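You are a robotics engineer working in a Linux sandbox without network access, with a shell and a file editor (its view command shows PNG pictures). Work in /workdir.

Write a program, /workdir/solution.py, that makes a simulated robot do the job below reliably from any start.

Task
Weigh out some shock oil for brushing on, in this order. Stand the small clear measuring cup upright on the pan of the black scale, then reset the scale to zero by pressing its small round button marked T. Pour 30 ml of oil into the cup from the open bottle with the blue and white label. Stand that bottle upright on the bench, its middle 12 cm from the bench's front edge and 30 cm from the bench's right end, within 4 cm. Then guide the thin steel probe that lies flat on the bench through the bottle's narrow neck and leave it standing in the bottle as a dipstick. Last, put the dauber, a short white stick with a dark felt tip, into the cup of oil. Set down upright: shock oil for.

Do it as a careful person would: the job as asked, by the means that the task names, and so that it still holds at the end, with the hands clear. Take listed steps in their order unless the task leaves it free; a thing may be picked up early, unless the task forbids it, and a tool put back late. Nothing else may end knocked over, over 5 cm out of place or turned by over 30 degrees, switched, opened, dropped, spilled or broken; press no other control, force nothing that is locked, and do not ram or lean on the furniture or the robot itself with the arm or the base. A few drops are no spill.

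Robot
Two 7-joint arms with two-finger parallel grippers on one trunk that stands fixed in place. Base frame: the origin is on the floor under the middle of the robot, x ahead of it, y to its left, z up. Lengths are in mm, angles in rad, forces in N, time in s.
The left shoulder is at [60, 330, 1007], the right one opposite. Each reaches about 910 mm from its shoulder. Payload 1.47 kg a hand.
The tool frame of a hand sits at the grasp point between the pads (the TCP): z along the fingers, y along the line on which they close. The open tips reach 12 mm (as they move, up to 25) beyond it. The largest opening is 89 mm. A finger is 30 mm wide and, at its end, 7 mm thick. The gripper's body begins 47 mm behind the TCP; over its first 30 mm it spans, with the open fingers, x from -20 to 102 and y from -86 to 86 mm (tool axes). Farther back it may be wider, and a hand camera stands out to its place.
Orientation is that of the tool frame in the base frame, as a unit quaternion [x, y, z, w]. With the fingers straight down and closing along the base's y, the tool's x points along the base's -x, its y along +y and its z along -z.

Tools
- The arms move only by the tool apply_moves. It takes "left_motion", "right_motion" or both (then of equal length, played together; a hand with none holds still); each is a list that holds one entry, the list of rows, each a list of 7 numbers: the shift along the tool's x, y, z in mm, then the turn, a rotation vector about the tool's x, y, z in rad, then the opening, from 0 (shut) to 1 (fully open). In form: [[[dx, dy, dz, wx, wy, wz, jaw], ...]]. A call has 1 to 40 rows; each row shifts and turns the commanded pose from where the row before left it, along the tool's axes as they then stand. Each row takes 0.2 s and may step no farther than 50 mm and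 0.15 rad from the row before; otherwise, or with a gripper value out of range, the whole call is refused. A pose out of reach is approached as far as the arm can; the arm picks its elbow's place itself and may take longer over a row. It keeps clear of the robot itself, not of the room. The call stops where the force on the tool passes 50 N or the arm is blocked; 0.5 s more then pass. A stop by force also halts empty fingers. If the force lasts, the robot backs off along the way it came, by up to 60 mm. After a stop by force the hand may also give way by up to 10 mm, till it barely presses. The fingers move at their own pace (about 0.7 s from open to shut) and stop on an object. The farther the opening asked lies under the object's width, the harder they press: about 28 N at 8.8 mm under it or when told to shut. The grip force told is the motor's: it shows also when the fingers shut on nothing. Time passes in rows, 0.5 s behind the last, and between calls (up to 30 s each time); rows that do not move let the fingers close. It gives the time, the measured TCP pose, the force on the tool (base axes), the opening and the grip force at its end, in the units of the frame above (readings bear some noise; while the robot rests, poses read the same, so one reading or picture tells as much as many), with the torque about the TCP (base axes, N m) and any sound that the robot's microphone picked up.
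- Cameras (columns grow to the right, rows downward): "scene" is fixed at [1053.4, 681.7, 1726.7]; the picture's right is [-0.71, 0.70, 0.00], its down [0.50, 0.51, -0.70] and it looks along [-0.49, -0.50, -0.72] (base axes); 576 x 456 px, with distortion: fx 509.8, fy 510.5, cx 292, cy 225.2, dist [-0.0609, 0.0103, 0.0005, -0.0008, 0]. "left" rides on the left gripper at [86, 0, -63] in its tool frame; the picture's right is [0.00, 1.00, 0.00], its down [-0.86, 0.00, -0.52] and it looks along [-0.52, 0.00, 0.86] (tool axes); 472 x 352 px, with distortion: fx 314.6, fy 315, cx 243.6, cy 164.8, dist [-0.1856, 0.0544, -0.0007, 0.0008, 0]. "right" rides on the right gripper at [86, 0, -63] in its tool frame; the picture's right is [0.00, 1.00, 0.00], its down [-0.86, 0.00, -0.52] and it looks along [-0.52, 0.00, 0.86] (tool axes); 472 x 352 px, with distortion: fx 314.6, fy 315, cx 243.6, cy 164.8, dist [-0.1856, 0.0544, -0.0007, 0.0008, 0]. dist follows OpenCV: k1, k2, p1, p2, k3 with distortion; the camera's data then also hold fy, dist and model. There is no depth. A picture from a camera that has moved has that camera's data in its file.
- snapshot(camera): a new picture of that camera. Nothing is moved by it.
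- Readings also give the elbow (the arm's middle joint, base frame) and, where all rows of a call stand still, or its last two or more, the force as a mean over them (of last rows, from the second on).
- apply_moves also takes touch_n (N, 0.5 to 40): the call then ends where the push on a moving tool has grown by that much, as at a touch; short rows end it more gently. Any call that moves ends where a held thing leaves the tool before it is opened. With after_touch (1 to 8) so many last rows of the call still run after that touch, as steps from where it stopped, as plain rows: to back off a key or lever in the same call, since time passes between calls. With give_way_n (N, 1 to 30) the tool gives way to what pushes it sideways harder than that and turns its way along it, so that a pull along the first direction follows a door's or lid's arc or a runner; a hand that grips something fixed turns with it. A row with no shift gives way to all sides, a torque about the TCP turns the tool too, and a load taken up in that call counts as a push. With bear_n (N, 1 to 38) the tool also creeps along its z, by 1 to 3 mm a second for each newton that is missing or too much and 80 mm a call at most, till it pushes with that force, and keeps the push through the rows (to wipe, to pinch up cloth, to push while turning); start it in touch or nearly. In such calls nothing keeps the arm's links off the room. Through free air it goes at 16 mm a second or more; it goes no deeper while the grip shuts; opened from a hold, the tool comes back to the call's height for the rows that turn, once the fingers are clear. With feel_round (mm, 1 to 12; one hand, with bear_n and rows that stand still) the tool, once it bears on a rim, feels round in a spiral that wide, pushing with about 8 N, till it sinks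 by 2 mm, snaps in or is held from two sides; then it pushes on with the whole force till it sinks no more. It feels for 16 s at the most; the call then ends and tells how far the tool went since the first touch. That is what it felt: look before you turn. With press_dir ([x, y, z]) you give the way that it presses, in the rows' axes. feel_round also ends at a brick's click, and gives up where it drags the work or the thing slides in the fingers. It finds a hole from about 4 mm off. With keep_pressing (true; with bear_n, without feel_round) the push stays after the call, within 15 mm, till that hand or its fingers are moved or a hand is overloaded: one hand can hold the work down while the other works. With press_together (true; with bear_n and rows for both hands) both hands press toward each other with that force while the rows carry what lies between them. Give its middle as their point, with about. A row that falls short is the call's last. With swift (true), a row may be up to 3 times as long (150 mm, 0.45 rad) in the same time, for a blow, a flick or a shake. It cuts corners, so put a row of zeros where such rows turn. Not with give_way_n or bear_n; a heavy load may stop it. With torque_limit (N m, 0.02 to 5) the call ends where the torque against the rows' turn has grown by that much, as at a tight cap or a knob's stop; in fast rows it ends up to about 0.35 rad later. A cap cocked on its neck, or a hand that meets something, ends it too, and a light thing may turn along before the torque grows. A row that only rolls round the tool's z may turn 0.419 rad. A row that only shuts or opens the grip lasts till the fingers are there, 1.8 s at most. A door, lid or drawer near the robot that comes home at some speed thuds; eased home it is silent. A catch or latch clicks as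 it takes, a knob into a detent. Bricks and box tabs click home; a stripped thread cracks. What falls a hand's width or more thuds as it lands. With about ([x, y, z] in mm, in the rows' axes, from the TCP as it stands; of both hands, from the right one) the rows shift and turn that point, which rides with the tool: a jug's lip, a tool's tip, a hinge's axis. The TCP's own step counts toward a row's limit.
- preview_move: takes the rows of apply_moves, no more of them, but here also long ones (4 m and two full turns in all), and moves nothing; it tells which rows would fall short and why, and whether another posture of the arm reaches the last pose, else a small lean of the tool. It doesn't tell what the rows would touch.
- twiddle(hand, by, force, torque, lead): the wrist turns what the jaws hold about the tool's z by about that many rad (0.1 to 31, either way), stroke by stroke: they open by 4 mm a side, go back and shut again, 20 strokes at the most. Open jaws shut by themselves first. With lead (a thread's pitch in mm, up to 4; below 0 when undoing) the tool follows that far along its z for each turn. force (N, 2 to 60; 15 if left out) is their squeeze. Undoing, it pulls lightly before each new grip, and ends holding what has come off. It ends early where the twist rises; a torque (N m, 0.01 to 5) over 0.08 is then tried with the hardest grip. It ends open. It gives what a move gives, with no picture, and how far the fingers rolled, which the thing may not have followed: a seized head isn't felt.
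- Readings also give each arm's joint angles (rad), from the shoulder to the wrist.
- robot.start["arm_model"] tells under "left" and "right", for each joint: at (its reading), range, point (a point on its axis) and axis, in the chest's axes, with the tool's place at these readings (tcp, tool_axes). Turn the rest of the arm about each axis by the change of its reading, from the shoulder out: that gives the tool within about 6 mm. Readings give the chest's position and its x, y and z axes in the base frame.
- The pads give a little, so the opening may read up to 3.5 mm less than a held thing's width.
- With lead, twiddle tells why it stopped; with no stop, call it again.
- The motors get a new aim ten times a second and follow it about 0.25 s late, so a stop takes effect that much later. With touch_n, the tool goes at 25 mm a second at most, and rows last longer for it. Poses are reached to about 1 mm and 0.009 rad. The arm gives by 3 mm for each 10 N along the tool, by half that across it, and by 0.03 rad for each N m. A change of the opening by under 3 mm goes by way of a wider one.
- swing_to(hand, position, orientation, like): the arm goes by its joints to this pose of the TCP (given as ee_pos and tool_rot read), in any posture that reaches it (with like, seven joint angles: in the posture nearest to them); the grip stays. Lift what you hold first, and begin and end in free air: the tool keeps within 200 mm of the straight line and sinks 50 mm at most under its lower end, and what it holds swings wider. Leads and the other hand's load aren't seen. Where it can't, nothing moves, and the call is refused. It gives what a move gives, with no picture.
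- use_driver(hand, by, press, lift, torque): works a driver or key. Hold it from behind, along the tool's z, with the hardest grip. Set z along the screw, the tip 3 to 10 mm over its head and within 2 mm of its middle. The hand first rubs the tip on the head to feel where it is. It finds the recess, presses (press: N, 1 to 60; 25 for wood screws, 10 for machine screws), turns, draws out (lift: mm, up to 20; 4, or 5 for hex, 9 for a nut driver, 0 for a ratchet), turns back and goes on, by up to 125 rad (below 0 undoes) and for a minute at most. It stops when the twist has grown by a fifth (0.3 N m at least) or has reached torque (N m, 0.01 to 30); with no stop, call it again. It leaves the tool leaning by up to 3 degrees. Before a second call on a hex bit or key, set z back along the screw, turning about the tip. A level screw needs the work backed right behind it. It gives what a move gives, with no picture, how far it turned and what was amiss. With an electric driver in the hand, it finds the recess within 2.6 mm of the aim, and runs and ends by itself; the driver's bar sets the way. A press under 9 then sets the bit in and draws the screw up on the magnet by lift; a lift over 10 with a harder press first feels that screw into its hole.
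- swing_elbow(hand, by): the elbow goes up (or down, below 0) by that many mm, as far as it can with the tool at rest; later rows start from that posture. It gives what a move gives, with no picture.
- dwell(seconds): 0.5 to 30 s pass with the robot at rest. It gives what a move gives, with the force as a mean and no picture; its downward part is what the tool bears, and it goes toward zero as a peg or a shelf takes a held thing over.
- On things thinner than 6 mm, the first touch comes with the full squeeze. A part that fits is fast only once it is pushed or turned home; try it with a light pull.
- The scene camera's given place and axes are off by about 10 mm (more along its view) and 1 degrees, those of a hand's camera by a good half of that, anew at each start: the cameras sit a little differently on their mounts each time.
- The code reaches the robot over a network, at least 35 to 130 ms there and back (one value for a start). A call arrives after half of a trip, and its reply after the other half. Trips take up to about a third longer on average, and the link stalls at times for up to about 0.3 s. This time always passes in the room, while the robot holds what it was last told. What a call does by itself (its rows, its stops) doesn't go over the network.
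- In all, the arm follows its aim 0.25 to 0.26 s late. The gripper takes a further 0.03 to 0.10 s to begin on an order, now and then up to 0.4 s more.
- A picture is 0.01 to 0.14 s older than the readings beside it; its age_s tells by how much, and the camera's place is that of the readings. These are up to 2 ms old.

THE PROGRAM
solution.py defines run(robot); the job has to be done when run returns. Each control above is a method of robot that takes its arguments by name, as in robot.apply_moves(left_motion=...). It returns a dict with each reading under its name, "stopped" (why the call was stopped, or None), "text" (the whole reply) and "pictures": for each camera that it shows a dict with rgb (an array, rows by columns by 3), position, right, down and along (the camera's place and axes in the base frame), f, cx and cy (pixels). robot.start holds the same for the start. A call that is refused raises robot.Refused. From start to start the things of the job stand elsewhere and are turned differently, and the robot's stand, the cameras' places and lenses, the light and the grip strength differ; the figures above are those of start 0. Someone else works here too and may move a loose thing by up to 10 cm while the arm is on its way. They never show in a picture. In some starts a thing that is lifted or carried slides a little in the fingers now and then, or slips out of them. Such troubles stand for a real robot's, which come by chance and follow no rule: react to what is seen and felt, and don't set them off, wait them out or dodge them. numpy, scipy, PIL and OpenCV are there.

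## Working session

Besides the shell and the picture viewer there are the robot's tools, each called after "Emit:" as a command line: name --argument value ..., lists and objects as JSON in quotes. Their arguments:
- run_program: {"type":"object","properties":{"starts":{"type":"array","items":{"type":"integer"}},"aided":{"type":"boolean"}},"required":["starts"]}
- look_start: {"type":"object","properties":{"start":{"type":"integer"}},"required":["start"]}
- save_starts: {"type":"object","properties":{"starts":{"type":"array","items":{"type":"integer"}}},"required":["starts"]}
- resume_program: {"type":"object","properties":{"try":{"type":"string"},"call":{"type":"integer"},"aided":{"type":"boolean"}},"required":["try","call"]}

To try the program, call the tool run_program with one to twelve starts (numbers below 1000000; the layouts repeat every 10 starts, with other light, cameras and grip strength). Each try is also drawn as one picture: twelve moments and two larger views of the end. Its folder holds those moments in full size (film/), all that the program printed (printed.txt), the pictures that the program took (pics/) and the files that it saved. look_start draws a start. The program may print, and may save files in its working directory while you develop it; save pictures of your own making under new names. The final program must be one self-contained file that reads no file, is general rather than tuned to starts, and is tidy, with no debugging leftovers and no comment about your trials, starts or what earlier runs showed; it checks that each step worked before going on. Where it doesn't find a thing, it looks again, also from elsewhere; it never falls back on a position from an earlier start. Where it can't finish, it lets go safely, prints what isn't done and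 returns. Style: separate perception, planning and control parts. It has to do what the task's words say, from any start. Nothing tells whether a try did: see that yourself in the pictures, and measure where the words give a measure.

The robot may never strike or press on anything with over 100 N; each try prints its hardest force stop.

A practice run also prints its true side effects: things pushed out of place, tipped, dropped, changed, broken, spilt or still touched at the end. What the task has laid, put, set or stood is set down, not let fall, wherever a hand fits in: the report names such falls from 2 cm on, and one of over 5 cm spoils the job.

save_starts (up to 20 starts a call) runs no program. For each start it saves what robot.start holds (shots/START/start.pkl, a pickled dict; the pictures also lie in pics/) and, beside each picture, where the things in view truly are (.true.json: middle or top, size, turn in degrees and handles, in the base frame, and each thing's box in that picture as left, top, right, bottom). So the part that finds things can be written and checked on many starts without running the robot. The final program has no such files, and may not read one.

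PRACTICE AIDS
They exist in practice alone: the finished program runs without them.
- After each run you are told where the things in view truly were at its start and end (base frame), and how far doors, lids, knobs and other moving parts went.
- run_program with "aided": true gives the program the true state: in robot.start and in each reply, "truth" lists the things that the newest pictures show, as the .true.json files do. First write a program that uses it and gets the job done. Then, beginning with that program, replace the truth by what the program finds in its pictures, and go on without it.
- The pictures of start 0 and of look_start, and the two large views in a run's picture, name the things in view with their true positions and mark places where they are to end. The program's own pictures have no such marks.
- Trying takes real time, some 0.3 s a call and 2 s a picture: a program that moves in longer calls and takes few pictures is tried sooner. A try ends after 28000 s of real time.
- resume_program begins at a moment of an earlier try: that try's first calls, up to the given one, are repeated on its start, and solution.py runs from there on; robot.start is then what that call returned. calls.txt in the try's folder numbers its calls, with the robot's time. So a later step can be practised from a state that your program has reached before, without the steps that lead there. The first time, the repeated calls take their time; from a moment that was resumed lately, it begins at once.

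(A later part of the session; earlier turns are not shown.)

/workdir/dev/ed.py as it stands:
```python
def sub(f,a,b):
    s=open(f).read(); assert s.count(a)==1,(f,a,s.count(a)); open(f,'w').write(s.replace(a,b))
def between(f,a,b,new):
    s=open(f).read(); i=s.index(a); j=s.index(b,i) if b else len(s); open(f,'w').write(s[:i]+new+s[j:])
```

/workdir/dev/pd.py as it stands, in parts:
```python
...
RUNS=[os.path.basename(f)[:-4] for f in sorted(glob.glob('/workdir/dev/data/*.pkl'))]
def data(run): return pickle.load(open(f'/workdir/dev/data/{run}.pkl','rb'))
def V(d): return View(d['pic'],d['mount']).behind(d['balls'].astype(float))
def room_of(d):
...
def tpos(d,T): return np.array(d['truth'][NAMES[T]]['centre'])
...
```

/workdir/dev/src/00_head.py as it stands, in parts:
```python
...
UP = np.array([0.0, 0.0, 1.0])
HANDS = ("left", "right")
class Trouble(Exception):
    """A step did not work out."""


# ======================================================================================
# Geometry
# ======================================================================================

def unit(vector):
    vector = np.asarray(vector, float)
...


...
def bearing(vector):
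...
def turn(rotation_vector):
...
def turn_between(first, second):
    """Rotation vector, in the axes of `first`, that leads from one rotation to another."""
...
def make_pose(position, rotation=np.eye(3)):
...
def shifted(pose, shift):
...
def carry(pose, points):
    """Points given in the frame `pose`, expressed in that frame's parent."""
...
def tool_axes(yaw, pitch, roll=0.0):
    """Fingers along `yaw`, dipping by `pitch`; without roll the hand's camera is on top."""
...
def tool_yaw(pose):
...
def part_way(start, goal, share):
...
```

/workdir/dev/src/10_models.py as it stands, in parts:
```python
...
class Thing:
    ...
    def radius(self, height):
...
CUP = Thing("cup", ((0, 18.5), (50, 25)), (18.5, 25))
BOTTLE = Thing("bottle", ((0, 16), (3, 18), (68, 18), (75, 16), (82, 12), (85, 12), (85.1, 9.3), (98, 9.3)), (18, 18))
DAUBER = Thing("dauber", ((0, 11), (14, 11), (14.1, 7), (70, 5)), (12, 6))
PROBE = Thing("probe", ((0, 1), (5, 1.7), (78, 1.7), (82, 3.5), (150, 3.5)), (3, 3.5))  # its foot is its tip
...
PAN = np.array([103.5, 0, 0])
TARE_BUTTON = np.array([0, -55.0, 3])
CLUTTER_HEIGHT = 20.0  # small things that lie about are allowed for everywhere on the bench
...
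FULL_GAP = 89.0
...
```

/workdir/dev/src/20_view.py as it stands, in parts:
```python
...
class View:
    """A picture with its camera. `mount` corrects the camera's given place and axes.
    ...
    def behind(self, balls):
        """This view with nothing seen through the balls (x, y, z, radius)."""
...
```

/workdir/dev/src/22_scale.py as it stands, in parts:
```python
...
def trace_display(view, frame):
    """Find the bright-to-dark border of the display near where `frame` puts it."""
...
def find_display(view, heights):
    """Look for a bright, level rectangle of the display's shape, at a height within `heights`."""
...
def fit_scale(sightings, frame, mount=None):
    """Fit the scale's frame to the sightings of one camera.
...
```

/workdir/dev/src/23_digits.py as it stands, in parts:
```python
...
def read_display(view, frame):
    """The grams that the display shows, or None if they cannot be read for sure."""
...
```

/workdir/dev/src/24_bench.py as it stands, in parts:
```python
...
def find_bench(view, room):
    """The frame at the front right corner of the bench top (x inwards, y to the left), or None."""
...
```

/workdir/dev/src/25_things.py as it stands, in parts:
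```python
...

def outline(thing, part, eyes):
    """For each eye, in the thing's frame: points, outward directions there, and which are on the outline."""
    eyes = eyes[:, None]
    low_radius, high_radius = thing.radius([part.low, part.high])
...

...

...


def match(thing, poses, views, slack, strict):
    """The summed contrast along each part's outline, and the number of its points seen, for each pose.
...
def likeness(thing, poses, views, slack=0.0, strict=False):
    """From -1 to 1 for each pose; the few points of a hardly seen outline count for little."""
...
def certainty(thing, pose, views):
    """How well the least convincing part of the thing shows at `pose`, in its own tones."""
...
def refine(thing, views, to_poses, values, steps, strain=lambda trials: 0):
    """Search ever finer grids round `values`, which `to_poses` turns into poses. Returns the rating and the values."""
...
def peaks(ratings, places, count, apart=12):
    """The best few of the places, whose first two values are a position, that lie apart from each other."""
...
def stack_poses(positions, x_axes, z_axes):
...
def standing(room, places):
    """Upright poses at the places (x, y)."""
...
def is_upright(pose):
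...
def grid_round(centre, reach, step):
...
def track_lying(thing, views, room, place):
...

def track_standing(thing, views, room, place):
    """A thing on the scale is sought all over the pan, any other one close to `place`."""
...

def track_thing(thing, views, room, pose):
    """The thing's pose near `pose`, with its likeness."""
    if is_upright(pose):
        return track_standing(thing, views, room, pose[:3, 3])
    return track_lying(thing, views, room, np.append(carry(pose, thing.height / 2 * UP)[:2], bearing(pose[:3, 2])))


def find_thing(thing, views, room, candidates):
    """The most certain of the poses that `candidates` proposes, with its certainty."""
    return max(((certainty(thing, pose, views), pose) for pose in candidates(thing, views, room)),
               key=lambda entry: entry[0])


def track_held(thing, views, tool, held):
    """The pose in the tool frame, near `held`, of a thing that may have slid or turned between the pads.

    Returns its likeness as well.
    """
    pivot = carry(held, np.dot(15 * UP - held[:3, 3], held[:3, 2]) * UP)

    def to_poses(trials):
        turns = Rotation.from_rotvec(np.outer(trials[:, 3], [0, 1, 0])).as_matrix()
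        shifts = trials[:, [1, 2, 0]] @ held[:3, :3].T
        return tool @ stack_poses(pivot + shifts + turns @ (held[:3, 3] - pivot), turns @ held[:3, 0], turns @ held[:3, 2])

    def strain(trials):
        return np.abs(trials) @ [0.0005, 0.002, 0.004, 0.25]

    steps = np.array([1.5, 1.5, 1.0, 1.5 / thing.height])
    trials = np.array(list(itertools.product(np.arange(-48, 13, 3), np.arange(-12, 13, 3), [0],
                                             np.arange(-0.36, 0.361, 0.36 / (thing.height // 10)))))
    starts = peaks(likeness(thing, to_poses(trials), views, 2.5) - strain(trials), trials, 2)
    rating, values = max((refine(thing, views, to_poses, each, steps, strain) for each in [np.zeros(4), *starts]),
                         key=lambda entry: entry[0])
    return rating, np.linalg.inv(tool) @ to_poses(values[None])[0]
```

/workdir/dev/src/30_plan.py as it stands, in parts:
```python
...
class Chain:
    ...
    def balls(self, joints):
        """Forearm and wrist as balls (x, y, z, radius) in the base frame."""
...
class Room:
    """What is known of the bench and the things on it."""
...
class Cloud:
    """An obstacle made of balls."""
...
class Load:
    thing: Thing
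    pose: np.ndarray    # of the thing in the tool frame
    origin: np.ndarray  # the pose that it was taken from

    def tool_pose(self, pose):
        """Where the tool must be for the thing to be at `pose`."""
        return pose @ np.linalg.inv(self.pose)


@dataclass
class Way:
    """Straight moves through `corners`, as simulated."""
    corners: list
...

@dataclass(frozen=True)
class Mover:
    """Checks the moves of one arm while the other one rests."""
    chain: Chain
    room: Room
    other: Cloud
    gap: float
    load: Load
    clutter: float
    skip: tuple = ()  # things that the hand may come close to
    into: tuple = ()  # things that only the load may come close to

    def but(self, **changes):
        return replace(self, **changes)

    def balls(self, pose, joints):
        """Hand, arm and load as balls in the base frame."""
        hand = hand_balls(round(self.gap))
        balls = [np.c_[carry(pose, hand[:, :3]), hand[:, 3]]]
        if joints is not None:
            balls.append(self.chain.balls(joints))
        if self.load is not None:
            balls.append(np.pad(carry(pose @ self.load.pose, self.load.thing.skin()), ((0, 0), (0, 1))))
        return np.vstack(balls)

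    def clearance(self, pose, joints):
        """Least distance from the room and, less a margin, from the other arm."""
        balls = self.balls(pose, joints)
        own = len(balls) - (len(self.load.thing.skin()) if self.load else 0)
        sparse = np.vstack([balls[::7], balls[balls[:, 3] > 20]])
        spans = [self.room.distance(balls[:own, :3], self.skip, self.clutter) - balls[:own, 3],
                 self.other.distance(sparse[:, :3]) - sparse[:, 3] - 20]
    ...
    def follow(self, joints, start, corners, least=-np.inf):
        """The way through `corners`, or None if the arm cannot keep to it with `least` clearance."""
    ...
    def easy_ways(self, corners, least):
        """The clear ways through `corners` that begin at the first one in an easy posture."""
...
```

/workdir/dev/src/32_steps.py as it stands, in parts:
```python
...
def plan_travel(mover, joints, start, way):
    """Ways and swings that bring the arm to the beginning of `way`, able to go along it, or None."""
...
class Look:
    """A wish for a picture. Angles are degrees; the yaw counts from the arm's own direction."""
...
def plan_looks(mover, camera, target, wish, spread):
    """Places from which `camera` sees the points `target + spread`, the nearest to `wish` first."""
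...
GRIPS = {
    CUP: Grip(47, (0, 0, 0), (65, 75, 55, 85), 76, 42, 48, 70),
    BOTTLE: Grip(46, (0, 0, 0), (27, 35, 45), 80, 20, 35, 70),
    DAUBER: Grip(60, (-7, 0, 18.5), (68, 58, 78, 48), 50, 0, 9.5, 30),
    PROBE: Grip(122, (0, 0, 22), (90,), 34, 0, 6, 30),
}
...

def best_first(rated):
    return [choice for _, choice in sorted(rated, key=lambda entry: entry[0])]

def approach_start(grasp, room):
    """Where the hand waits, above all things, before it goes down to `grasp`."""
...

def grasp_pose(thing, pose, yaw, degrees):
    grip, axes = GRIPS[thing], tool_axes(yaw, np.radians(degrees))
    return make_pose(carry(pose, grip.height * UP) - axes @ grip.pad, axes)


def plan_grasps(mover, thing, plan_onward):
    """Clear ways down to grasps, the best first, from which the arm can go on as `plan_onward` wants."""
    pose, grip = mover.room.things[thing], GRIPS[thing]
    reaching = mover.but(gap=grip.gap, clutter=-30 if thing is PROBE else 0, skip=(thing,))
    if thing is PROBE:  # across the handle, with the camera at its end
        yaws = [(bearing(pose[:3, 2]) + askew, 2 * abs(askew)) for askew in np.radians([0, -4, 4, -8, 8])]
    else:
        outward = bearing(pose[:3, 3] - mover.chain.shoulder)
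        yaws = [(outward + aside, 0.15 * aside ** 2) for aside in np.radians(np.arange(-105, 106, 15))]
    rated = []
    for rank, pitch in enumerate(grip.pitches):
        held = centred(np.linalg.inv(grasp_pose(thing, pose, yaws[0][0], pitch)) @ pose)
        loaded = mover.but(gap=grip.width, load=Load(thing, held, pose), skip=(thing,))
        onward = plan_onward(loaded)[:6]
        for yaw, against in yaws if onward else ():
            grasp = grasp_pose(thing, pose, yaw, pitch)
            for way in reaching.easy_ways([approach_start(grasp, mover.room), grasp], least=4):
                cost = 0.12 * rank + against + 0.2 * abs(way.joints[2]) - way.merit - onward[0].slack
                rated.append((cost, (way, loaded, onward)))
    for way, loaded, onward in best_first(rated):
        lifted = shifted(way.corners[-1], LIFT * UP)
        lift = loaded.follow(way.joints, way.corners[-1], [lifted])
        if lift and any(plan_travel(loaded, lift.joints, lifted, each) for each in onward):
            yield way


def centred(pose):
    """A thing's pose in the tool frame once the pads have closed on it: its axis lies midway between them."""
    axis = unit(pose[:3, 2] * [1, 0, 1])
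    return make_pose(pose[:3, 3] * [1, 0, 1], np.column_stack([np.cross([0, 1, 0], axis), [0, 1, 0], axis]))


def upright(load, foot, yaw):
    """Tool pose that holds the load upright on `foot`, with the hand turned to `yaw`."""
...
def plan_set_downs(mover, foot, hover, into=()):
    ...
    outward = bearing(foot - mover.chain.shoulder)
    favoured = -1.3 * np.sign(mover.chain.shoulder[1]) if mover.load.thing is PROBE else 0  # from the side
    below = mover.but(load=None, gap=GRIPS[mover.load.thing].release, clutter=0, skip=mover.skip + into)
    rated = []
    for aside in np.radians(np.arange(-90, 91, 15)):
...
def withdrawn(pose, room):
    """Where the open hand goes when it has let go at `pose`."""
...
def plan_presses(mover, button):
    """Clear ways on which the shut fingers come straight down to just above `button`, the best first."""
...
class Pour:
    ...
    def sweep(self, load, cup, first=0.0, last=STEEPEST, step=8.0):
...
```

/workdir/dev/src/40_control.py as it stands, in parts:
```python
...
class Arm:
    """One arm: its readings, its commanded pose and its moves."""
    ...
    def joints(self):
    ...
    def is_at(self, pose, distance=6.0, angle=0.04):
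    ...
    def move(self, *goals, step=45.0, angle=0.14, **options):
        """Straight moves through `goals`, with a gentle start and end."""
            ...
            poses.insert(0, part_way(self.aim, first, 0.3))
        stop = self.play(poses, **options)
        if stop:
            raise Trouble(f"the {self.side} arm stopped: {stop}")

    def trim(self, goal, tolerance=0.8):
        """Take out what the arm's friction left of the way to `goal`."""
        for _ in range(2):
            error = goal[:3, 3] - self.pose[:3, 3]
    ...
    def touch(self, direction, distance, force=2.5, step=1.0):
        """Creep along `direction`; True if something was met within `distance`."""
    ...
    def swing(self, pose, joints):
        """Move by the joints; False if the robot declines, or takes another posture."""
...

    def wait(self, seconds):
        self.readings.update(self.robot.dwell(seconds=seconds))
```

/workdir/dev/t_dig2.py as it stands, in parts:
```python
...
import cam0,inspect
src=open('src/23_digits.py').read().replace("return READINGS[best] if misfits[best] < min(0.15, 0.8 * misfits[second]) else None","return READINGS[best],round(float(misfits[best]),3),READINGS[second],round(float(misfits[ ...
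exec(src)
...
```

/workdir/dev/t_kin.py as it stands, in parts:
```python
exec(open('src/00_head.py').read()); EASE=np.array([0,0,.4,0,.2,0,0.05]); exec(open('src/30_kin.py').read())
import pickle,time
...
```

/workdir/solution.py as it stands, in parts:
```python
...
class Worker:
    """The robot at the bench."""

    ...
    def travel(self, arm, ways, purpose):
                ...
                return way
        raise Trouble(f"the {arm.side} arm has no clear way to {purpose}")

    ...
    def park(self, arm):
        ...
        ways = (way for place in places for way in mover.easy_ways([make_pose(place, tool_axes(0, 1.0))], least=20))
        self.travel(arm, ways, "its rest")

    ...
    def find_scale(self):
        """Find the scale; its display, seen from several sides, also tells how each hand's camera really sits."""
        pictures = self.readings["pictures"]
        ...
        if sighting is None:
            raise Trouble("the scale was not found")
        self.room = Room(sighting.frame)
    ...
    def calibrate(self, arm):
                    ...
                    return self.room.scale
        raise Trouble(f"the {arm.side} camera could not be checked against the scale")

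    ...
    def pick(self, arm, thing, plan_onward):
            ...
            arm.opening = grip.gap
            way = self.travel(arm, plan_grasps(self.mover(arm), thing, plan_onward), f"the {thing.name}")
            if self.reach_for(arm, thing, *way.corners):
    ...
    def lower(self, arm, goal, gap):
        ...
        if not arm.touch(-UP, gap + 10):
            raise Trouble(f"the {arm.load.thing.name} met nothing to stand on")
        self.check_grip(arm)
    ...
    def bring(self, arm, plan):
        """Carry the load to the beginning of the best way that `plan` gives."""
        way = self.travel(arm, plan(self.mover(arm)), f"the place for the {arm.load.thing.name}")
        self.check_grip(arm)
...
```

View /workdir/tmp/m.png

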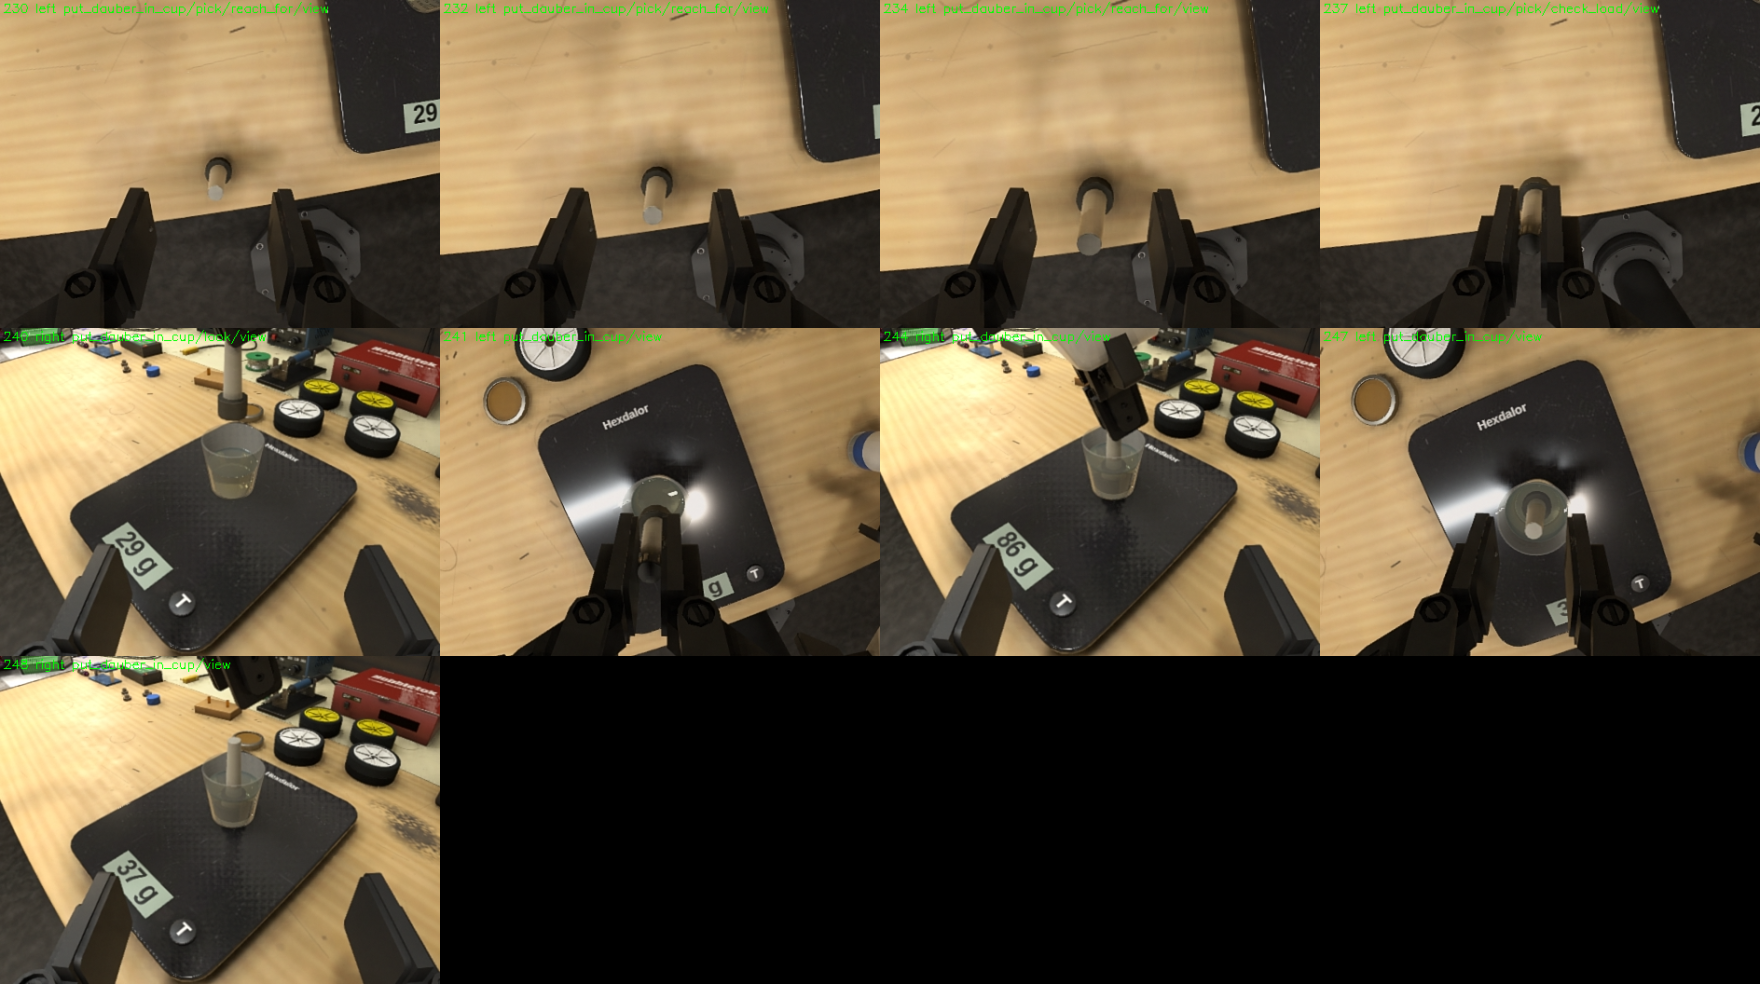

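```bash
cd /workdir/dev; python3 - <<'E'
from ed import *
f='src/25_things.py'
between(f,'def track_standing(','def track_thing(','''def track_standing(thing, views, room, place, reach=18):
    to_poses, places = functools.partial(standing, room), grid_round(place, reach, 3)
    starts = peaks(likeness(thing, to_poses(places), views, 3.0), places, 3)
    rating, place = max((refine(thing, views, to_poses, each, 1.5) for each in starts), key=first)
    return rating, to_poses(place[None])[0]


''')
between(f,'def track_thing(',None,'''def track_thing(thing, views, room, pose):
    """The thing's pose near `pose`, or None if it does not show there."""
    if is_upright(pose):
        rating, pose = track_standing(thing, views, room, pose[:3, 3])
    else:
        middle = carry(pose, thing.height / 2 * UP)
        rating, pose = track_lying(thing, views, room, np.append(middle[:2], bearing(pose[:3, 2])))
    return pose if rating > FAINTEST[thing] else None


def find_thing(thing, views, room):
    """The thing's pose anywhere on the work area, standing or lying, or None."""
    searches = {BOTTLE: [standing_candidates], PROBE: [lying_candidates]}
    for candidates in searches.get(thing, [standing_candidates, lying_candidates]):
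        rating, pose = max(((certainty(thing, pose, views), pose) for pose in candidates(thing, views, room)), key=first)
        if rating > 0.31:
            return pose
    return None


def find_on_pan(thing, views, room):
    """The pose of a thing that stands anywhere on the pan, where it has other tones than on the wood, or None."""
    rating, pose = track_standing(thing, views, room, carry(room.scale, PAN), reach=75)
    return pose if rating > 0.36 else None


def find_inside(thing, views, vessel, vessel_pose):
    """The pose of a thing that stands or leans in the vessel, judged by its top part, or None."""
    play = vessel.radius(vessel.height) - thing.radius(vessel.height) - 1
    offsets, leans = grid_round(np.zeros(2), play, play / 4), grid_round(np.zeros(2), 0.25, 0.05)
    axes = np.tile(unit(np.c_[leans, np.ones(len(leans))]), (len(offsets), 1))
    mouths = carry(vessel_pose, vessel.height * UP) + np.repeat(np.pad(offsets, ((0, 0), (0, 1))), len(leans), axis=0)
    poses = stack_poses(mouths - (vessel.height - 2) * axes, unit(np.cross([0, 1, 0], axes)), axes)
    totals, counts = match(thing, poses, views, 1.5, strict=False)
    ratings = totals[:, -1] / (counts[:, -1] + 5)
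    find_inside.last=ratings.max()
    return poses[np.argmax(ratings)] if ratings.max() > 0.27 else None


def track_held(thing, views, tool, held):
    """The pose in the tool frame, near `held`, of a thing that may have slid or turned between the pads, or None."""
    pivot = carry(held, np.dot(15 * UP - held[:3, 3], held[:3, 2]) * UP)

    def to_poses(trials):  # a trial holds shifts along the thing, across it and towards a pad, and a turn
        turns = Rotation.from_rotvec(np.outer(trials[:, 3], [0, 1, 0])).as_matrix()
        feet = pivot + trials[:, [1, 2, 0]] @ held[:3, :3].T + turns @ (held[:3, 3] - pivot)
        return tool @ stack_poses(feet, turns @ held[:3, 0], turns @ held[:3, 2])

    def strain(trials):
        return np.abs(trials) @ [0.0005, 0, 0.004, 0.25] + 0.001 * trials[:, 1] ** 2

    steps = np.array([1.5, 1.5, 1.0, 1.5 / thing.height])
    spins = np.linspace(-0.36, 0.36, 2 * (thing.height // 10) + 1)
    trials = np.array(list(itertools.product(np.arange(-48, 13, 3), np.arange(-9, 10, 3), [0], spins)))
    starts = peaks(likeness(thing, to_poses(trials), views, 2.5) - strain(trials), trials, 2)
    rating, values = max((refine(thing, views, to_poses, each, steps, strain) for each in [np.zeros(4), *starts]),
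                         key=first)
    track_held.last=rating,likeness(thing, (tool @ held)[None], views, 1.0)[0]
    if rating < 0.18:
        return None
    if rating < likeness(thing, (tool @ held)[None], views, 1.0)[0] + 0.02:
        return held
    return np.linalg.inv(tool) @ to_poses(values[None])[0]
''')
sub(f,'''

def outline(thing''','''FAINTEST = {CUP: 0.27, BOTTLE: 0.25, DAUBER: 0.2, PROBE: 0.27}  # least likeness of a thing that is there


def outline(thing''')
sub('src/00_head.py','''def unit(vector):''','''def first(entry):
    return entry[0]


def unit(vector):''')
sub('src/32_steps.py','key=lambda entry: entry[0])]','key=first)]')
E
grep -n "first" src/*.py | grep -v "first_joints\|key=first\|best first\|best_first" | cut -c1-140
cat > t_in.py <<'E'
from t_s1 import *
import collections
R=collections.defaultdict(list)
for run in RUNS:
    D=data(run)
    for d in D:
        st=d['st']
        for T,Vs,ok in ((PROBE,BOTTLE,st.startswith('stand_probe_in_bottle/view') or st=='stand_bottle/view' or 'stand_probe_in_bottle/look' in st),(DAUBER,CUP,st.startswith('put_dauber_in_cup/view') or 'pour_oil/look' in st or 'reset_scale/look' in st or (st=='pour_oil/view' and d['cam']=='right'))):
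            if not ok or T.name in [n for n,p in d['info']['load'].values()]: continue
            v=V(d); room=room_of(d); pose=standing(room,tpos(d,Vs)[None,:2])[0]
            find_inside(T,[v],Vs,pose); inside=np.linalg.norm((tpos(d,T)-tpos(d,Vs))[:2])<25
            R[T.name,inside,d['cam']].append(round(float(find_inside.last),2))
for k,e in R.items(): print(k,sorted(e)[-12:])
E
time python3 t_in.py
```

```text
src/00_head.py:31:def first(entry):
src/00_head.py:52:def turn_between(first, second):
src/00_head.py:53:    """Rotation vector, in the axes of `first`, that leads from one rotation to another."""
src/00_head.py:54:    return Rotation.from_matrix(first[:3, :3].T @ second[:3, :3]).as_rotvec()
src/24_bench.py:14:    front = first_along(top, shown, grid)
src/24_bench.py:15:    end = first_along(top.T, shown.T, grid.transpose(1, 0, 2))
src/24_bench.py:25:    inwards = np.arange(0.0, 40)  # the first stretch may be the bench's front face, which is darker than its top
src/24_bench.py:31:def first_along(mask, shown, grid):
src/25_things.py:119:    """The best few of the places, whose first two values are a position, that lie apart from each other."""
src/30_plan.py:214:        """The clear ways through `corners` that begin at the first one in an easy posture."""
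src/30_plan.py:248:        """Straight ways from `pose` to places in free air where a swing can begin or end, the shortest first."""
src/32_steps.py:42:    """Places from which `camera` sees the points `target + spread`, the nearest to `wish` first."""
src/32_steps.py:174:    def sweep(self, load, cup, first=0.0, last=STEEPEST, step=8.0):
src/32_steps.py:175:        count = int(np.ceil(abs(last - first) / step)) + 1
src/32_steps.py:176:        return [self.pose(load, cup, degrees) for degrees in np.linspace(first, last, count)]
src/40_control.py:42:        for first in range(0, len(poses), 40):
src/40_control.py:44:            for pose in poses[first:first + 40]:
src/40_control.py:61:        first, before_last = poses[0], ([self.aim] + poses)[-2]
src/40_control.py:64:            poses.insert(0, part_way(self.aim, first, 0.3))
src/50_skills.py:39:        """Go to the beginning of the first of `ways` that can be reached, and return that way."""
('dauber', np.False_, 'right') [0.33, 0.33, 0.33, 0.33, 0.33, 0.33, 0.34, 0.34, 0.34, 0.34, 0.36, 0.37]
('probe', np.False_, 'left') [0.21, 0.21, 0.22, 0.22, 0.22, 0.24, 0.25, 0.25, 0.26]
('probe', np.True_, 'left') [0.28, 0.49, 0.5, 0.52, 0.53]
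('dauber', np.True_, 'left') [0.44, 0.45, 0.45, 0.48, 0.5]
('dauber', np.True_, 'right') [0.31, 0.34, 0.34, 0.35, 0.35]
real	0m54.491s
user	0m49.847s
sys	0m2.865s
```

```bash
cd /workdir/dev; sed -i 's/key=first)/key=rating_of)/' src/*.py; python3 - <<'E'
from ed import *
sub('src/00_head.py','''def first(entry):
    return entry[0]


''','')
sub('src/00_head.py','''    """A step did not work out."""
''','''    """A step did not work out."""


def rating_of(rated):
    return rated[0]
''')
f='src/25_things.py'
between(f,'def find_inside(','def track_held(','''def find_probe_in_bottle(views, bottle):
    """The pose of the probe if its handle stands out of the neck of the bottle at the pose `bottle`, else None."""
    offsets, leans = grid_round(np.zeros(2), 4.5, 1.5), grid_round(np.zeros(2), 0.25, 0.05)
    axes = np.tile(unit(np.c_[leans, np.ones(len(leans))]), (len(offsets), 1))
    mouths = carry(bottle, BOTTLE.height * UP) + np.repeat(np.pad(offsets, ((0, 0), (0, 1))), len(leans), axis=0)
    poses = stack_poses(mouths - (BOTTLE.height - 2) * axes, unit(np.cross([0, 1, 0], axes)), axes)
    totals, counts = match(PROBE, poses, views, 1.5, strict=False)
    ratings = totals[:, -1] / (counts[:, -1] + 5)
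    return poses[np.argmax(ratings)] if ratings.max() > 0.33 else None


''')
sub(f,'''    track_held.last=rating,likeness(thing, (tool @ held)[None], views, 1.0)[0]
''','')

f='src/30_plan.py'
sub(f,'''    thing: Thing
    pose: np.ndarray    # of the thing in the tool frame
''','''    thing: Thing
    grip: "Grip"
    pose: np.ndarray    # of the thing in the tool frame
''')
sub(f,'''        return pose @ np.linalg.inv(self.pose)
''','''        return pose @ np.linalg.inv(self.pose)

    def slide(self):
        """How far the thing has slid from where the pads took it."""
        return np.linalg.norm(carry(self.pose, self.grip.height * UP) - self.grip.pad)
''')

f='src/32_steps.py'
between(f,'''@dataclass(frozen=True)
class Grip:''','def best_first(','''@dataclass(frozen=True)
class Grip:
    """How a thing is taken."""
    height: float       # on the thing's axis
    pad: tuple          # the point of the tool frame that is put there
    pitches: tuple      # degrees by which the fingers point towards the thing's foot, the best first
    gap: float          # for the approach
    opening: float      # asked for while holding
    width: float        # that the fingers read while holding
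    release: float      # opening that sets the thing free
    short: float = 0.0  # the hand stops this much too high and feels for the bench from there


STANDING_GRIPS = {
    CUP: Grip(47, (0, 0, 0), (65, 75, 55, 85), 76, 42, 47.5, 70),
    BOTTLE: Grip(46, (0, 0, 0), (27, 35, 45), 80, 20, 34.7, 70),
    DAUBER: Grip(60, (-7, 0, 18.5), (68, 58, 78, 48), 50, 0, 10.5, 30),
}
LYING_GRIPS = {
    CUP: Grip(40, (0, 0, 12), (35, 45), 76, 41, 46, 70),
    DAUBER: Grip(60, (0, 0, 19), (0,), 36, 0, 10.5, 30, short=5),
    PROBE: Grip(122, (0, 0, 22), (0,), 34, 0, 6.7, 30, short=5),
}
LIFT = 45.0  # how far a thing is raised before it is carried off


def grip_for(thing, pose):
    return (STANDING_GRIPS if is_upright(pose) else LYING_GRIPS)[thing]


''')
between(f,'def grasp_pose(','def centred(','''def grasp_pose(thing, pose, yaw, degrees):
    """For a standing thing `yaw` is that of the hand; for a lying one it tells how far askew the hand is."""
    axes = tool_axes(0, np.radians(degrees))
    axes = turn(yaw * UP) @ (axes if is_upright(pose) else pose[:3, :3] @ axes)
    grip = grip_for(thing, pose)
    return make_pose(carry(pose, grip.height * UP) - axes @ grip.pad, axes)


def plan_grasps(mover, thing, plan_onward):
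    """Clear ways down to grasps, the best first, from which the arm can go on as `plan_onward` wants."""
    pose = mover.room.things[thing]
    grip = grip_for(thing, pose)
    reaching = mover.but(gap=grip.gap, clutter=0, skip=(thing,))
    if is_upright(pose):
        outward = bearing(pose[:3, 3] - mover.chain.shoulder)
        yaws = [(outward + aside, 0.15 * aside ** 2) for aside in np.radians(np.arange(-105, 106, 15))]
    else:
        yaws = [(askew, 2 * abs(askew)) for askew in np.radians([0, -4, 4, -8, 8])]
    rated = []
    for rank, pitch in enumerate(grip.pitches):
        held = centred(np.linalg.inv(grasp_pose(thing, pose, yaws[0][0], pitch)) @ pose)
        loaded = mover.but(gap=grip.width, load=Load(thing, grip, held, pose), skip=(thing,))
        onward = plan_onward(loaded)[:6]
        for yaw, against in yaws if onward else ():
            grasp = shifted(grasp_pose(thing, pose, yaw, pitch), grip.short * UP)
            for way in reaching.easy_ways([approach_start(grasp, mover.room), grasp], least=4):
                cost = 0.12 * rank + against + 0.2 * abs(way.joints[2]) - way.merit - onward[0].slack
                rated.append((cost, (way, loaded, onward)))
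    for way, loaded, onward in best_first(rated):
        lifted = shifted(way.corners[-1], LIFT * UP)
        lift = loaded.follow(way.joints, way.corners[-1], [lifted])
        if lift and any(plan_travel(loaded, lift.joints, lifted, each) for each in onward):
            yield way


''')
sub(f,'''    favoured = -1.3 * np.sign(mover.chain.shoulder[1]) if mover.load.thing is PROBE else 0  # from the side
    below = mover.but(load=None, gap=GRIPS[mover.load.thing].release, clutter=0, skip=mover.skip + into)
''','''    level_hand = abs(mover.load.pose[2, 2]) < 0.25
    favoured = -1.3 * np.sign(mover.chain.shoulder[1]) if level_hand else 0  # a level hand comes from the side
    below = mover.but(load=None, gap=mover.load.grip.release, clutter=0, skip=mover.skip + into)
''')
E
cat > src/50_skills.py <<'E'


# ======================================================================================
# Control: skills that join perception, planning and the arms
# ======================================================================================

CALIBRATION_LOOKS = (
    Look(0, 32, 290), Look(25, 35, 250, 50, (0.25, -0.2)), Look(-25, 35, 250, -50, (-0.25, -0.2)),
    Look(0, 8, 270, 0, (0.3, -0.35)), Look(0, 58, 245, 0, (0.0, 0.25)), Look(-35, 25, 260, 20, (-0.4, -0.25)),
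    Look(35, 25, 260, -20, (0.4, -0.1)), Look(15, 15, 260, 35), Look(-15, 15, 260, -35))
SURVEY_LOOKS = (Look(0, 25, 340), Look(35, 25, 320), Look(-35, 35, 340))
SURVEY_PLACES = ((100, 440, 0), (100, 230, 0), (60, -330, 0))  # in the scale's frame; the last is by the corner
DISPLAY_LOOKS = (Look(15, 20, 210, 0, (0.0, 0.08)), Look(-5, 28, 230, 0, (0.0, 0.08)), Look(35, 28, 230, 0, (0.0, 0)))
DISPLAY_CORNERS = np.array([[x, y, 0] for x in (-14, 14) for y in (-32, 0, 32)])


class Worker:
    """The robot at the bench."""

    def __init__(self, robot):
        self.robot = robot
        self.readings = dict(robot.start)
        self.arms = [Arm(robot, side, self.readings) for side in HANDS]
        self.room = None
        self.stowed = set()  # things that have been put into a vessel

    # ---- getting about

    def other(self, arm):
        return self.arms[1 - self.arms.index(arm)]

    def nearest(self, point):
        return min(self.arms, key=lambda arm: np.linalg.norm(point - arm.chain.shoulder))

    def mover(self, arm):
        other = self.other(arm)
        resting = Mover(other.chain, self.room, None, other.gap, other.load, 0).balls(other.pose, other.joints)
        gap = arm.gap if arm.load else max(arm.gap, arm.opening)
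        return Mover(arm.chain, self.room, Cloud(resting), gap, arm.load, self.room.clutter)

    def travel(self, arm, ways, purpose):
        """Go to the beginning of the first of `ways` that can be reached, and return that way."""
        for way in itertools.islice(ways, 12):
            legs = plan_travel(self.mover(arm), arm.joints, arm.aim, way)
            if legs and all(arm.take(leg) for leg in legs):
                return way
        raise Trouble(f"the {arm.side} arm has no clear way to {purpose}")

    def park(self):
        """Bring the empty hands to their rests, high above the bench's front edge."""
        for arm in sorted(self.arms, key=lambda arm: -arm.pose[2, 3]):
            outside = np.sign(arm.chain.shoulder[1]) * 50
            rests = [make_pose([*arm.chain.shoulder[:2] + [ahead, outside], self.room.top + 260], tool_axes(0, 1.0))
                     for ahead in (360, 420)]
            if not arm.load and not any(arm.is_at(rest, 20) for rest in rests):
                mover = self.mover(arm)
                self.travel(arm, (way for rest in rests for way in mover.easy_ways([rest], least=20)), "its rest")

    # ---- looking

    def view(self, arm):
        picture = self.robot.snapshot(camera=arm.side)["pictures"][arm.side]
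        return View(picture, arm.mount).behind(np.vstack([each.balls() for each in self.arms]))

    def look(self, arm, target, wish, spread=np.zeros((1, 3)), **changes):
        arm.opening = FULL_GAP
        self.travel(arm, plan_looks(self.mover(arm).but(**changes), arm.camera, target, wish, spread), "a look")
        return self.view(arm)

    def first_views(self):
        """The pictures at hand, then others for which the hands only turn where they are."""
        yield from (View(self.readings["pictures"][name]) for name in ("right", "left", "scene"))
        for inwards, arm in itertools.product((0.0, 0.5), self.arms):
            arm.move(make_pose(arm.aim[:3, 3], tool_axes(-inwards * np.sign(arm.chain.shoulder[1]), 0.7)))
            yield self.view(arm)

    def find_scale(self):
        """Find the scale; its display, seen from several sides, also tells how each hand's camera really sits."""
        lowest_hand = min(arm.pose[2, 3] for arm in self.arms)
        sightings = (find_display(view, (lowest_hand - 500, lowest_hand - 80)) for view in self.first_views())
        sighting = next(filter(None, sightings), None)
        if sighting is None:
            raise Trouble("the scale was not found")
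        self.room = Room(sighting.frame)
        frames = []
        for arm in reversed(self.arms):
            self.park()
            frames.append(self.calibrate(arm))
        self.room.scale = part_way(*frames, 0.5)

    def calibrate(self, arm):
        sightings = []
        for wish in CALIBRATION_LOOKS:
            height = self.room.scale[2, 3]
            sighting = find_display(self.look(arm, self.room.scale[:3, 3], wish), (height - 120, height + 80))
            sightings += [sighting] if sighting else []
            if len(sightings) >= 3:
                self.room.scale, mount, misfit = fit_scale(sightings, self.room.scale)
                if len(sightings) >= 6 and misfit < 0.6:
                    arm.mount = mount
                    return self.room.scale
        raise Trouble(f"the {arm.side} camera could not be checked against the scale")

    def survey(self):
        """Look over the bench, from other sides too if need be, and note where everything is."""
        room = self.room
        room.clutter = BOTTLE.height
        missing = [thing for thing in (BOTTLE, DAUBER, CUP, PROBE) if thing not in self.stowed]
        for wish in SURVEY_LOOKS:
            targets = carry(room.scale, SURVEY_PLACES)
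            views = [self.look(self.nearest(target), target, wish) for target in targets]
            if room.bench is None:
                room.bench = find_bench(views[-1], room)
            for thing in list(missing):
                pose = self.search(thing, views)
                if pose is not None:
                    missing.remove(thing)
                    room.things[thing] = pose
                    views = [view.behind(thing.balls(pose)) for view in views] if thing is not BOTTLE else views
            self.park()
            if not missing and room.bench is not None:
                room.clutter = CLUTTER_HEIGHT
                return
        raise Trouble(f"the {missing[0].name if missing else 'corner of the bench'} was not found")

    def search(self, thing, views):
        pose = find_thing(thing, views, self.room)
        if pose is None and thing is CUP:
            pose = find_on_pan(CUP, [self.look_at_scale(self.arms[1])], self.room)
        if pose is None and thing is PROBE and BOTTLE in self.room.things:
            pose = find_probe_in_bottle(views, self.room.things[BOTTLE])
            if pose is not None:
                self.stowed.add(PROBE)
        return pose

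    def look_at_scale(self, arm, **changes):
        """A view in which the display can be read. The scale's place is corrected if it has been moved."""
        for wish in DISPLAY_LOOKS:
            view = self.look(arm, self.room.scale[:3, 3], wish, DISPLAY_CORNERS, **changes)
            if read_scale(view, self.room.scale) is not None:
                return view
            sighting = find_display(view, self.room.scale[2, 3] + np.array([-30, 30]))
            if sighting:
                level = shifted(sighting.frame, (self.room.scale - sighting.frame)[2, 3] * UP)
                self.room.scale = fit_scale([sighting], level, view.mount)[0]
        raise Trouble("the scale's display cannot be read")

    def confirm(self, thing, views):
        """Measure a thing anew, and return how far it is from where it was thought to be."""
        before, pose = self.room.things[thing], track_thing(thing, views, self.room, self.room.things[thing])
        if pose is None or np.linalg.norm(pose[:3, 3] - before[:3, 3]) > 12:
            raise Trouble(f"the {thing.name} is not where it was")
        self.room.things[thing] = pose

    # ---- handling

    def pick(self, thing, plan_onward):
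        """Take a thing and lift it, in a grasp that suits what `plan_onward` wants next. Returns the arm."""
        pose = self.room.things[thing]
        arm, grip = self.nearest(pose[:3, 3]), grip_for(thing, pose)
        arm.opening = grip.gap
        way = self.travel(arm, plan_grasps(self.mover(arm), thing, plan_onward), f"the {thing.name}")
        self.reach_for(arm, thing, grip, *way.corners)
        if grip.short:
            if not arm.touch(-UP, grip.short + 7):
                raise Trouble(f"the fingers did not meet the bench beside the {thing.name}")
            above_bench = shifted(arm.pose, 1.0 * UP)
            arm.move(above_bench)
            arm.trim(above_bench, 0.5)
        arm.set_opening(grip.opening)
        held = centred(np.linalg.inv(arm.pose) @ self.room.things.pop(thing))
        arm.load = Load(thing, grip, held, arm.pose @ held)
        arm.check_grip()
        arm.move(shifted(arm.aim, LIFT * UP), step=15)
        self.check_load(arm, [self.view(arm)] if thing in (CUP, BOTTLE) else [])
        return arm

    def reach_for(self, arm, thing, grip, start, grasp):
        """Go down to `grasp` in stages, and follow what the hand's camera shows at each."""
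        planned = carry(self.room.things[thing], grip.height * UP)
        for share in (0.55, 1, 1):
            self.confirm(thing, [self.view(arm)])
            shift = carry(self.room.things[thing], grip.height * UP) - planned
            goal = shifted(part_way(start, grasp, share), shift)
            if share < 1:
                arm.move(goal, step=25)
            elif not arm.is_at(goal, 1.5):
                arm.move(goal, step=10, touch_n=6)

    def check_load(self, arm, views):
        """Make sure that the load is still well held, and measure in the views how it sits."""
        arm.check_grip()
        load = arm.load
        pose = track_held(load.thing, views, arm.pose, load.pose) if views else load.pose
        if pose is None:
            raise Trouble(f"the {load.thing.name} does not show in the fingers")
        load.pose = pose
        if load.slide() > 14:
            raise Trouble(f"the {load.thing.name} has slid in the fingers")

    def bring(self, arm, plan):
        """Carry the load to the beginning of the best way that `plan` gives, and return that way."""
        way = self.travel(arm, plan(self.mover(arm)), f"the place for the {arm.load.thing.name}")
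        arm.check_grip()
        return way

    def stand(self, arm, foot, hover=7.0):
        """Lower the load, by feel for the last stretch, until it stands on `foot`."""
        above = upright(arm.load, foot + hover * UP, tool_yaw(arm.aim))
        arm.move(above, step=10, touch_n=3)
        arm.trim(above)
        if not arm.touch(-UP, hover + 10):
            raise Trouble(f"the {arm.load.thing.name} met nothing to stand on")
        arm.check_grip()

    def let_go(self, arm):
        load, arm.load = arm.load, None
        self.room.things[load.thing] = arm.pose @ load.pose
        arm.set_opening(load.grip.release)
        arm.move(withdrawn(arm.aim, self.room), step=15)

    def free_hands(self):
        """After a mishap: put back what is held, and lift the hands clear of all things."""
        for arm in self.arms:
            if arm.load and arm.gap > arm.opening + 1.5:
                self.put_back(arm)
            elif arm.load:
                arm.load = None
                arm.set_opening(0.9 * FULL_GAP)
            arm.rise(self.room.top + BOTTLE.height + 50 - arm.pose[2, 3])

    def put_back(self, arm):
        load = arm.load
        goal = load.tool_pose(load.origin)
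        if np.linalg.norm((goal - arm.pose)[:2, 3]) > 15 or np.linalg.norm(turn_between(arm.pose, goal)) > 0.4:
            mover = self.mover(arm).but(clutter=-CLUTTER_HEIGHT)
            arm.rise(next((rise for rise in range(0, 130, 10)
                           if mover.clearance(shifted(arm.pose, rise * UP), None) > 12), 0))
            self.bring(arm, lambda mover: mover.easy_ways([shifted(goal, LIFT * UP)], least=4))
        arm.move(shifted(goal, max(0, arm.pose[2, 3] - goal[2, 3]) * UP), step=5, angle=0.05)
        arm.touch(-UP, arm.pose[2, 3] - goal[2, 3] + 15, step=1.5)
        self.let_go(arm)
E
cat > src/60_job.py <<'E'


# ======================================================================================
# The job
# ======================================================================================

OIL_GRAMS = 30 * 0.97         # 30 ml of silicone shock oil
BOTTLE_PLACE = (120, 300, 0)  # from the bench's front edge and from its right end
NECK_LOOKS = (Look(-15, 30, 200), Look(20, 30, 200))
CUP_LOOK = Look(15, 10, 230)
MOST_MISHAPS = 9


class Job(Worker):

    def __init__(self, robot):
        super().__init__(robot)
        self.calibrated = self.zeroed = False
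        self.oil = 0  # grams in the cup, as last read

    def steps_left(self):
        """The steps that are not done, in their order, by what is known of the room."""
        def is_on(thing, frame, place, reach):
            pose = self.room.things.get(thing)
            return (pose is not None and is_upright(pose)
                    and np.linalg.norm((pose[:3, 3] - carry(frame, place))[:2]) < reach)

        surveyed = self.room is not None and self.room.bench is not None
        steps = ((self.stand_cup_on_pan, surveyed and is_on(CUP, self.room.scale, PAN, 30)),
                 (self.reset_scale, self.zeroed),
                 (self.pour_oil, self.has_enough_oil()),
                 (self.stand_bottle, surveyed and is_on(BOTTLE, self.room.bench, BOTTLE_PLACE, 25)),
                 (self.stand_probe_in_bottle, PROBE in self.stowed),
                 (self.put_dauber_in_cup, DAUBER in self.stowed))
        return [step for step, done in steps if not done]

    def has_enough_oil(self):
        return self.oil > OIL_GRAMS - 2

    def work(self):
        """Do the steps that are left; each ends with a check of its outcome."""
        if not self.calibrated:
            self.find_scale()
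            self.calibrated = True
        self.survey()
        while steps := self.steps_left():
            steps[0]()
            if steps[0] in self.steps_left():
                raise Trouble(f"this step did not work: {describe(steps[0])}")
            self.park()

    def wind_up(self):
        if self.room is not None:
            self.free_hands()
            self.park()

    def stand_cup_on_pan(self):
        pan = carry(self.room.scale, PAN)
        plan = functools.partial(plan_set_downs, foot=pan, hover=30)
        arm = self.pick(CUP, plan)
        self.bring(arm, plan)
        self.check_load(arm, [self.view(arm)])
        self.stand(arm, pan)
        self.let_go(arm)
        self.zeroed = self.oil > 0
        self.park()
        self.confirm(CUP, [self.look_at_scale(self.nearest(carry(self.room.scale, TARE_BUTTON)))])

    def reset_scale(self):
        button = carry(self.room.scale, TARE_BUTTON)
        arm = self.nearest(button)
        arm.opening = 0.0
        start, close = self.travel(arm, plan_presses(self.mover(arm), button), "the tare button").corners
        arm.move(close, step=20)
        arm.trim(close)
        pressed = arm.touch(-UP, 12, force=5)
        arm.move(start, step=20)
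        view = self.look_at_scale(arm)
        self.confirm(CUP, [view])
        self.zeroed = pressed and read_scale(view, self.room.scale) == 0

    def pour_oil(self):
        arm = self.pick(BOTTLE, plan_pours)
        watcher = self.other(arm)
        way = self.bring(arm, plan_pours)
        swept = Cloud(self.mover(arm).swept(arm.joints, way.corners))
        view = self.look_at_scale(watcher, other=swept)
        for _ in range(4):
            self.confirm(CUP, [view])
            self.check_load(arm, [self.view(arm), view])
            self.tilt_bottle(arm, watcher, way.pour)
            arm.wait(1.5)
            view = self.view(watcher)
            if read_scale(view, self.room.scale) is None:
                view = self.look_at_scale(watcher, other=swept)
            self.oil = read_scale(view, self.room.scale)
            if self.has_enough_oil():
                break

    def tilt_bottle(self, arm, watcher, pour):
        """Tilt steadily until the scale shows enough oil or something is amiss, and come back upright."""
        cup, tilt = self.room.things[CUP], 60.0
        arm.move(*pour.sweep(arm.load, cup, 0, tilt))
        try:
            self.check_load(arm, [self.view(arm), self.view(watcher)])
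            lip = carry(arm.load.pose, BOTTLE.height * UP)
            while tilt < pour.STEEPEST:
                held = track_held(BOTTLE, [self.view(arm)], arm.pose, arm.load.pose)
                grams = read_scale(self.view(watcher), self.room.scale)
                if held is None or np.linalg.norm(carry(held, BOTTLE.height * UP) - lip) > 8 or grams is None:
                    break
                self.oil = grams
                if grams + 1 > OIL_GRAMS - 0.5:  # about a gram is still on its way
                    break
                tilt += 2.0 if grams == 0 and tilt < 72 else 1.0 if grams < 15 else 0.6
                arm.move_at_once(pour.pose(arm.load, cup, tilt))
        finally:
            arm.move(*pour.sweep(arm.load, cup, tilt, 0, 6)[1:])

    def stand_bottle(self):
        place = carry(self.room.bench, BOTTLE_PLACE)
        plan = functools.partial(plan_set_downs, foot=place, hover=45)
        arm = next((arm for arm in self.arms if arm.load), None) or self.pick(BOTTLE, plan)
        self.bring(arm, plan)
        self.check_load(arm, [self.view(arm)])
        self.stand(arm, place)
        self.let_go(arm)
        self.confirm(BOTTLE, [self.view(arm)])

    def stand_probe_in_bottle(self):
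        def inside(height):
            return self.room.things[BOTTLE][:3, 3] + (3 + height) * UP

        plan = functools.partial(plan_set_downs, foot=inside(0), hover=125, into=(BOTTLE,))
        arm = self.pick(PROBE, plan)
        watcher = self.other(arm)
        self.bring(arm, plan)
        spread = np.outer([-30, 0, 50], UP)
        views = [self.look(watcher, inside(110), wish, spread, skip=(BOTTLE,)) for wish in reversed(NECK_LOOKS)]
        self.confirm(BOTTLE, views)
        self.check_load(arm, views)
        for height in (BOTTLE.height + 5, BOTTLE.height - 23):
            goal = upright(arm.load, inside(height), tool_yaw(arm.aim))
            arm.move(goal, step=4, touch_n=2.5)
            arm.trim(goal)
        self.stand(arm, inside(0))
        self.let_go(arm)
        views = [self.view(watcher)]
        self.confirm(BOTTLE, views)
        pose = find_probe_in_bottle(views, self.room.things[BOTTLE])
        if pose is not None:
            self.room.things[PROBE] = pose
            self.stowed.add(PROBE)

    def put_dauber_in_cup(self):
        def inside(height):
            return self.room.things[CUP][:3, 3] + (2 + height) * UP

        plan = functools.partial(plan_set_downs, foot=inside(0), hover=70, into=(CUP,))
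        arm = self.pick(DAUBER, plan)
        watcher = self.other(arm)
        self.bring(arm, plan)
        view = self.look(watcher, inside(50), CUP_LOOK, np.outer([-40, 0, 50], UP), skip=(CUP,))
        self.confirm(CUP, [view])
        self.check_load(arm, [view, self.view(arm)])
        arm.move(upright(arm.load, inside(CUP.height + 10), tool_yaw(arm.aim)), step=10)
        self.stand(arm, inside(0))
        self.let_go(arm)
        self.park()
        view = self.look_at_scale(watcher)
        self.confirm(CUP, [view])
        if read_scale(view, self.room.scale) > self.oil + 2:
            self.stowed.add(DAUBER)


def describe(step):
    return step.__name__.replace("_", " ")


def run(robot):
    job = Job(robot)
    for attempt in range(MOST_MISHAPS + 2):
        try:
            job.wind_up()
            if attempt <= MOST_MISHAPS:
                job.work()
            break
        except Trouble as trouble:
            print(f"Mishap: {trouble}.")
    left = job.steps_left()
    print(f"Not done: {', '.join(map(describe, left))}." if left else f"Done, with {job.oil} g of oil in the cup.")
E
python3 - <<'E'
from ed import *
f='src/40_control.py'
sub(f,'''    def trim(self''','''    def move_at_once(self, goal):
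        stop = self.play([goal])
        if stop:
            raise Trouble(f"the {self.side} arm stopped: {stop}")

    def rise(self, height):
        if height > 1:
            self.move(shifted(self.aim, height * UP), step=15)

    def take(self, leg):
        """Follow a planned way or swing; False if a swing does not come off."""
        if isinstance(leg, Swing):
            return self.swing(leg.pose, leg.joints)
        self.move(*leg.corners, **({"step": 32, "angle": 0.1} if self.load else {}))
        return True

    def trim(self''')
sub(f,'''    def wait(self''','''    def check_grip(self):
        if abs(self.gap - self.load.grip.width) > 2 + 0.06 * self.load.grip.width:
            raise Trouble(f"the {self.load.thing.name} is not held well")

    def wait(self''')
sub(f,'''        stop = self.play(poses, **options)
        if stop:
            raise Trouble(f"the {self.side} arm stopped: {stop}")

    def move_at_once(self, goal):
        stop = self.play([goal])
''','''        self.pass_through(poses, **options)

    def pass_through(self, poses, **options):
        stop = self.play(poses, **options)
''')
sub('src/60_job.py','arm.move_at_once(pour.pose(arm.load, cup, tilt))','arm.pass_through([pour.pose(arm.load, cup, tilt)])')
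f='src/23_digits.py'
s=open(f).read()+'''

def read_scale(view, frame):
    """The reading of the scale that lies about at `frame`, or None."""
    sighting = trace_display(view, frame)
    return read_display(view, fit_scale([sighting], frame, view.mount)[0]) if len(sighting.pixels) >= 25 else None
'''
open(f,'w').write(s)
E
```

```text
(no output)
```

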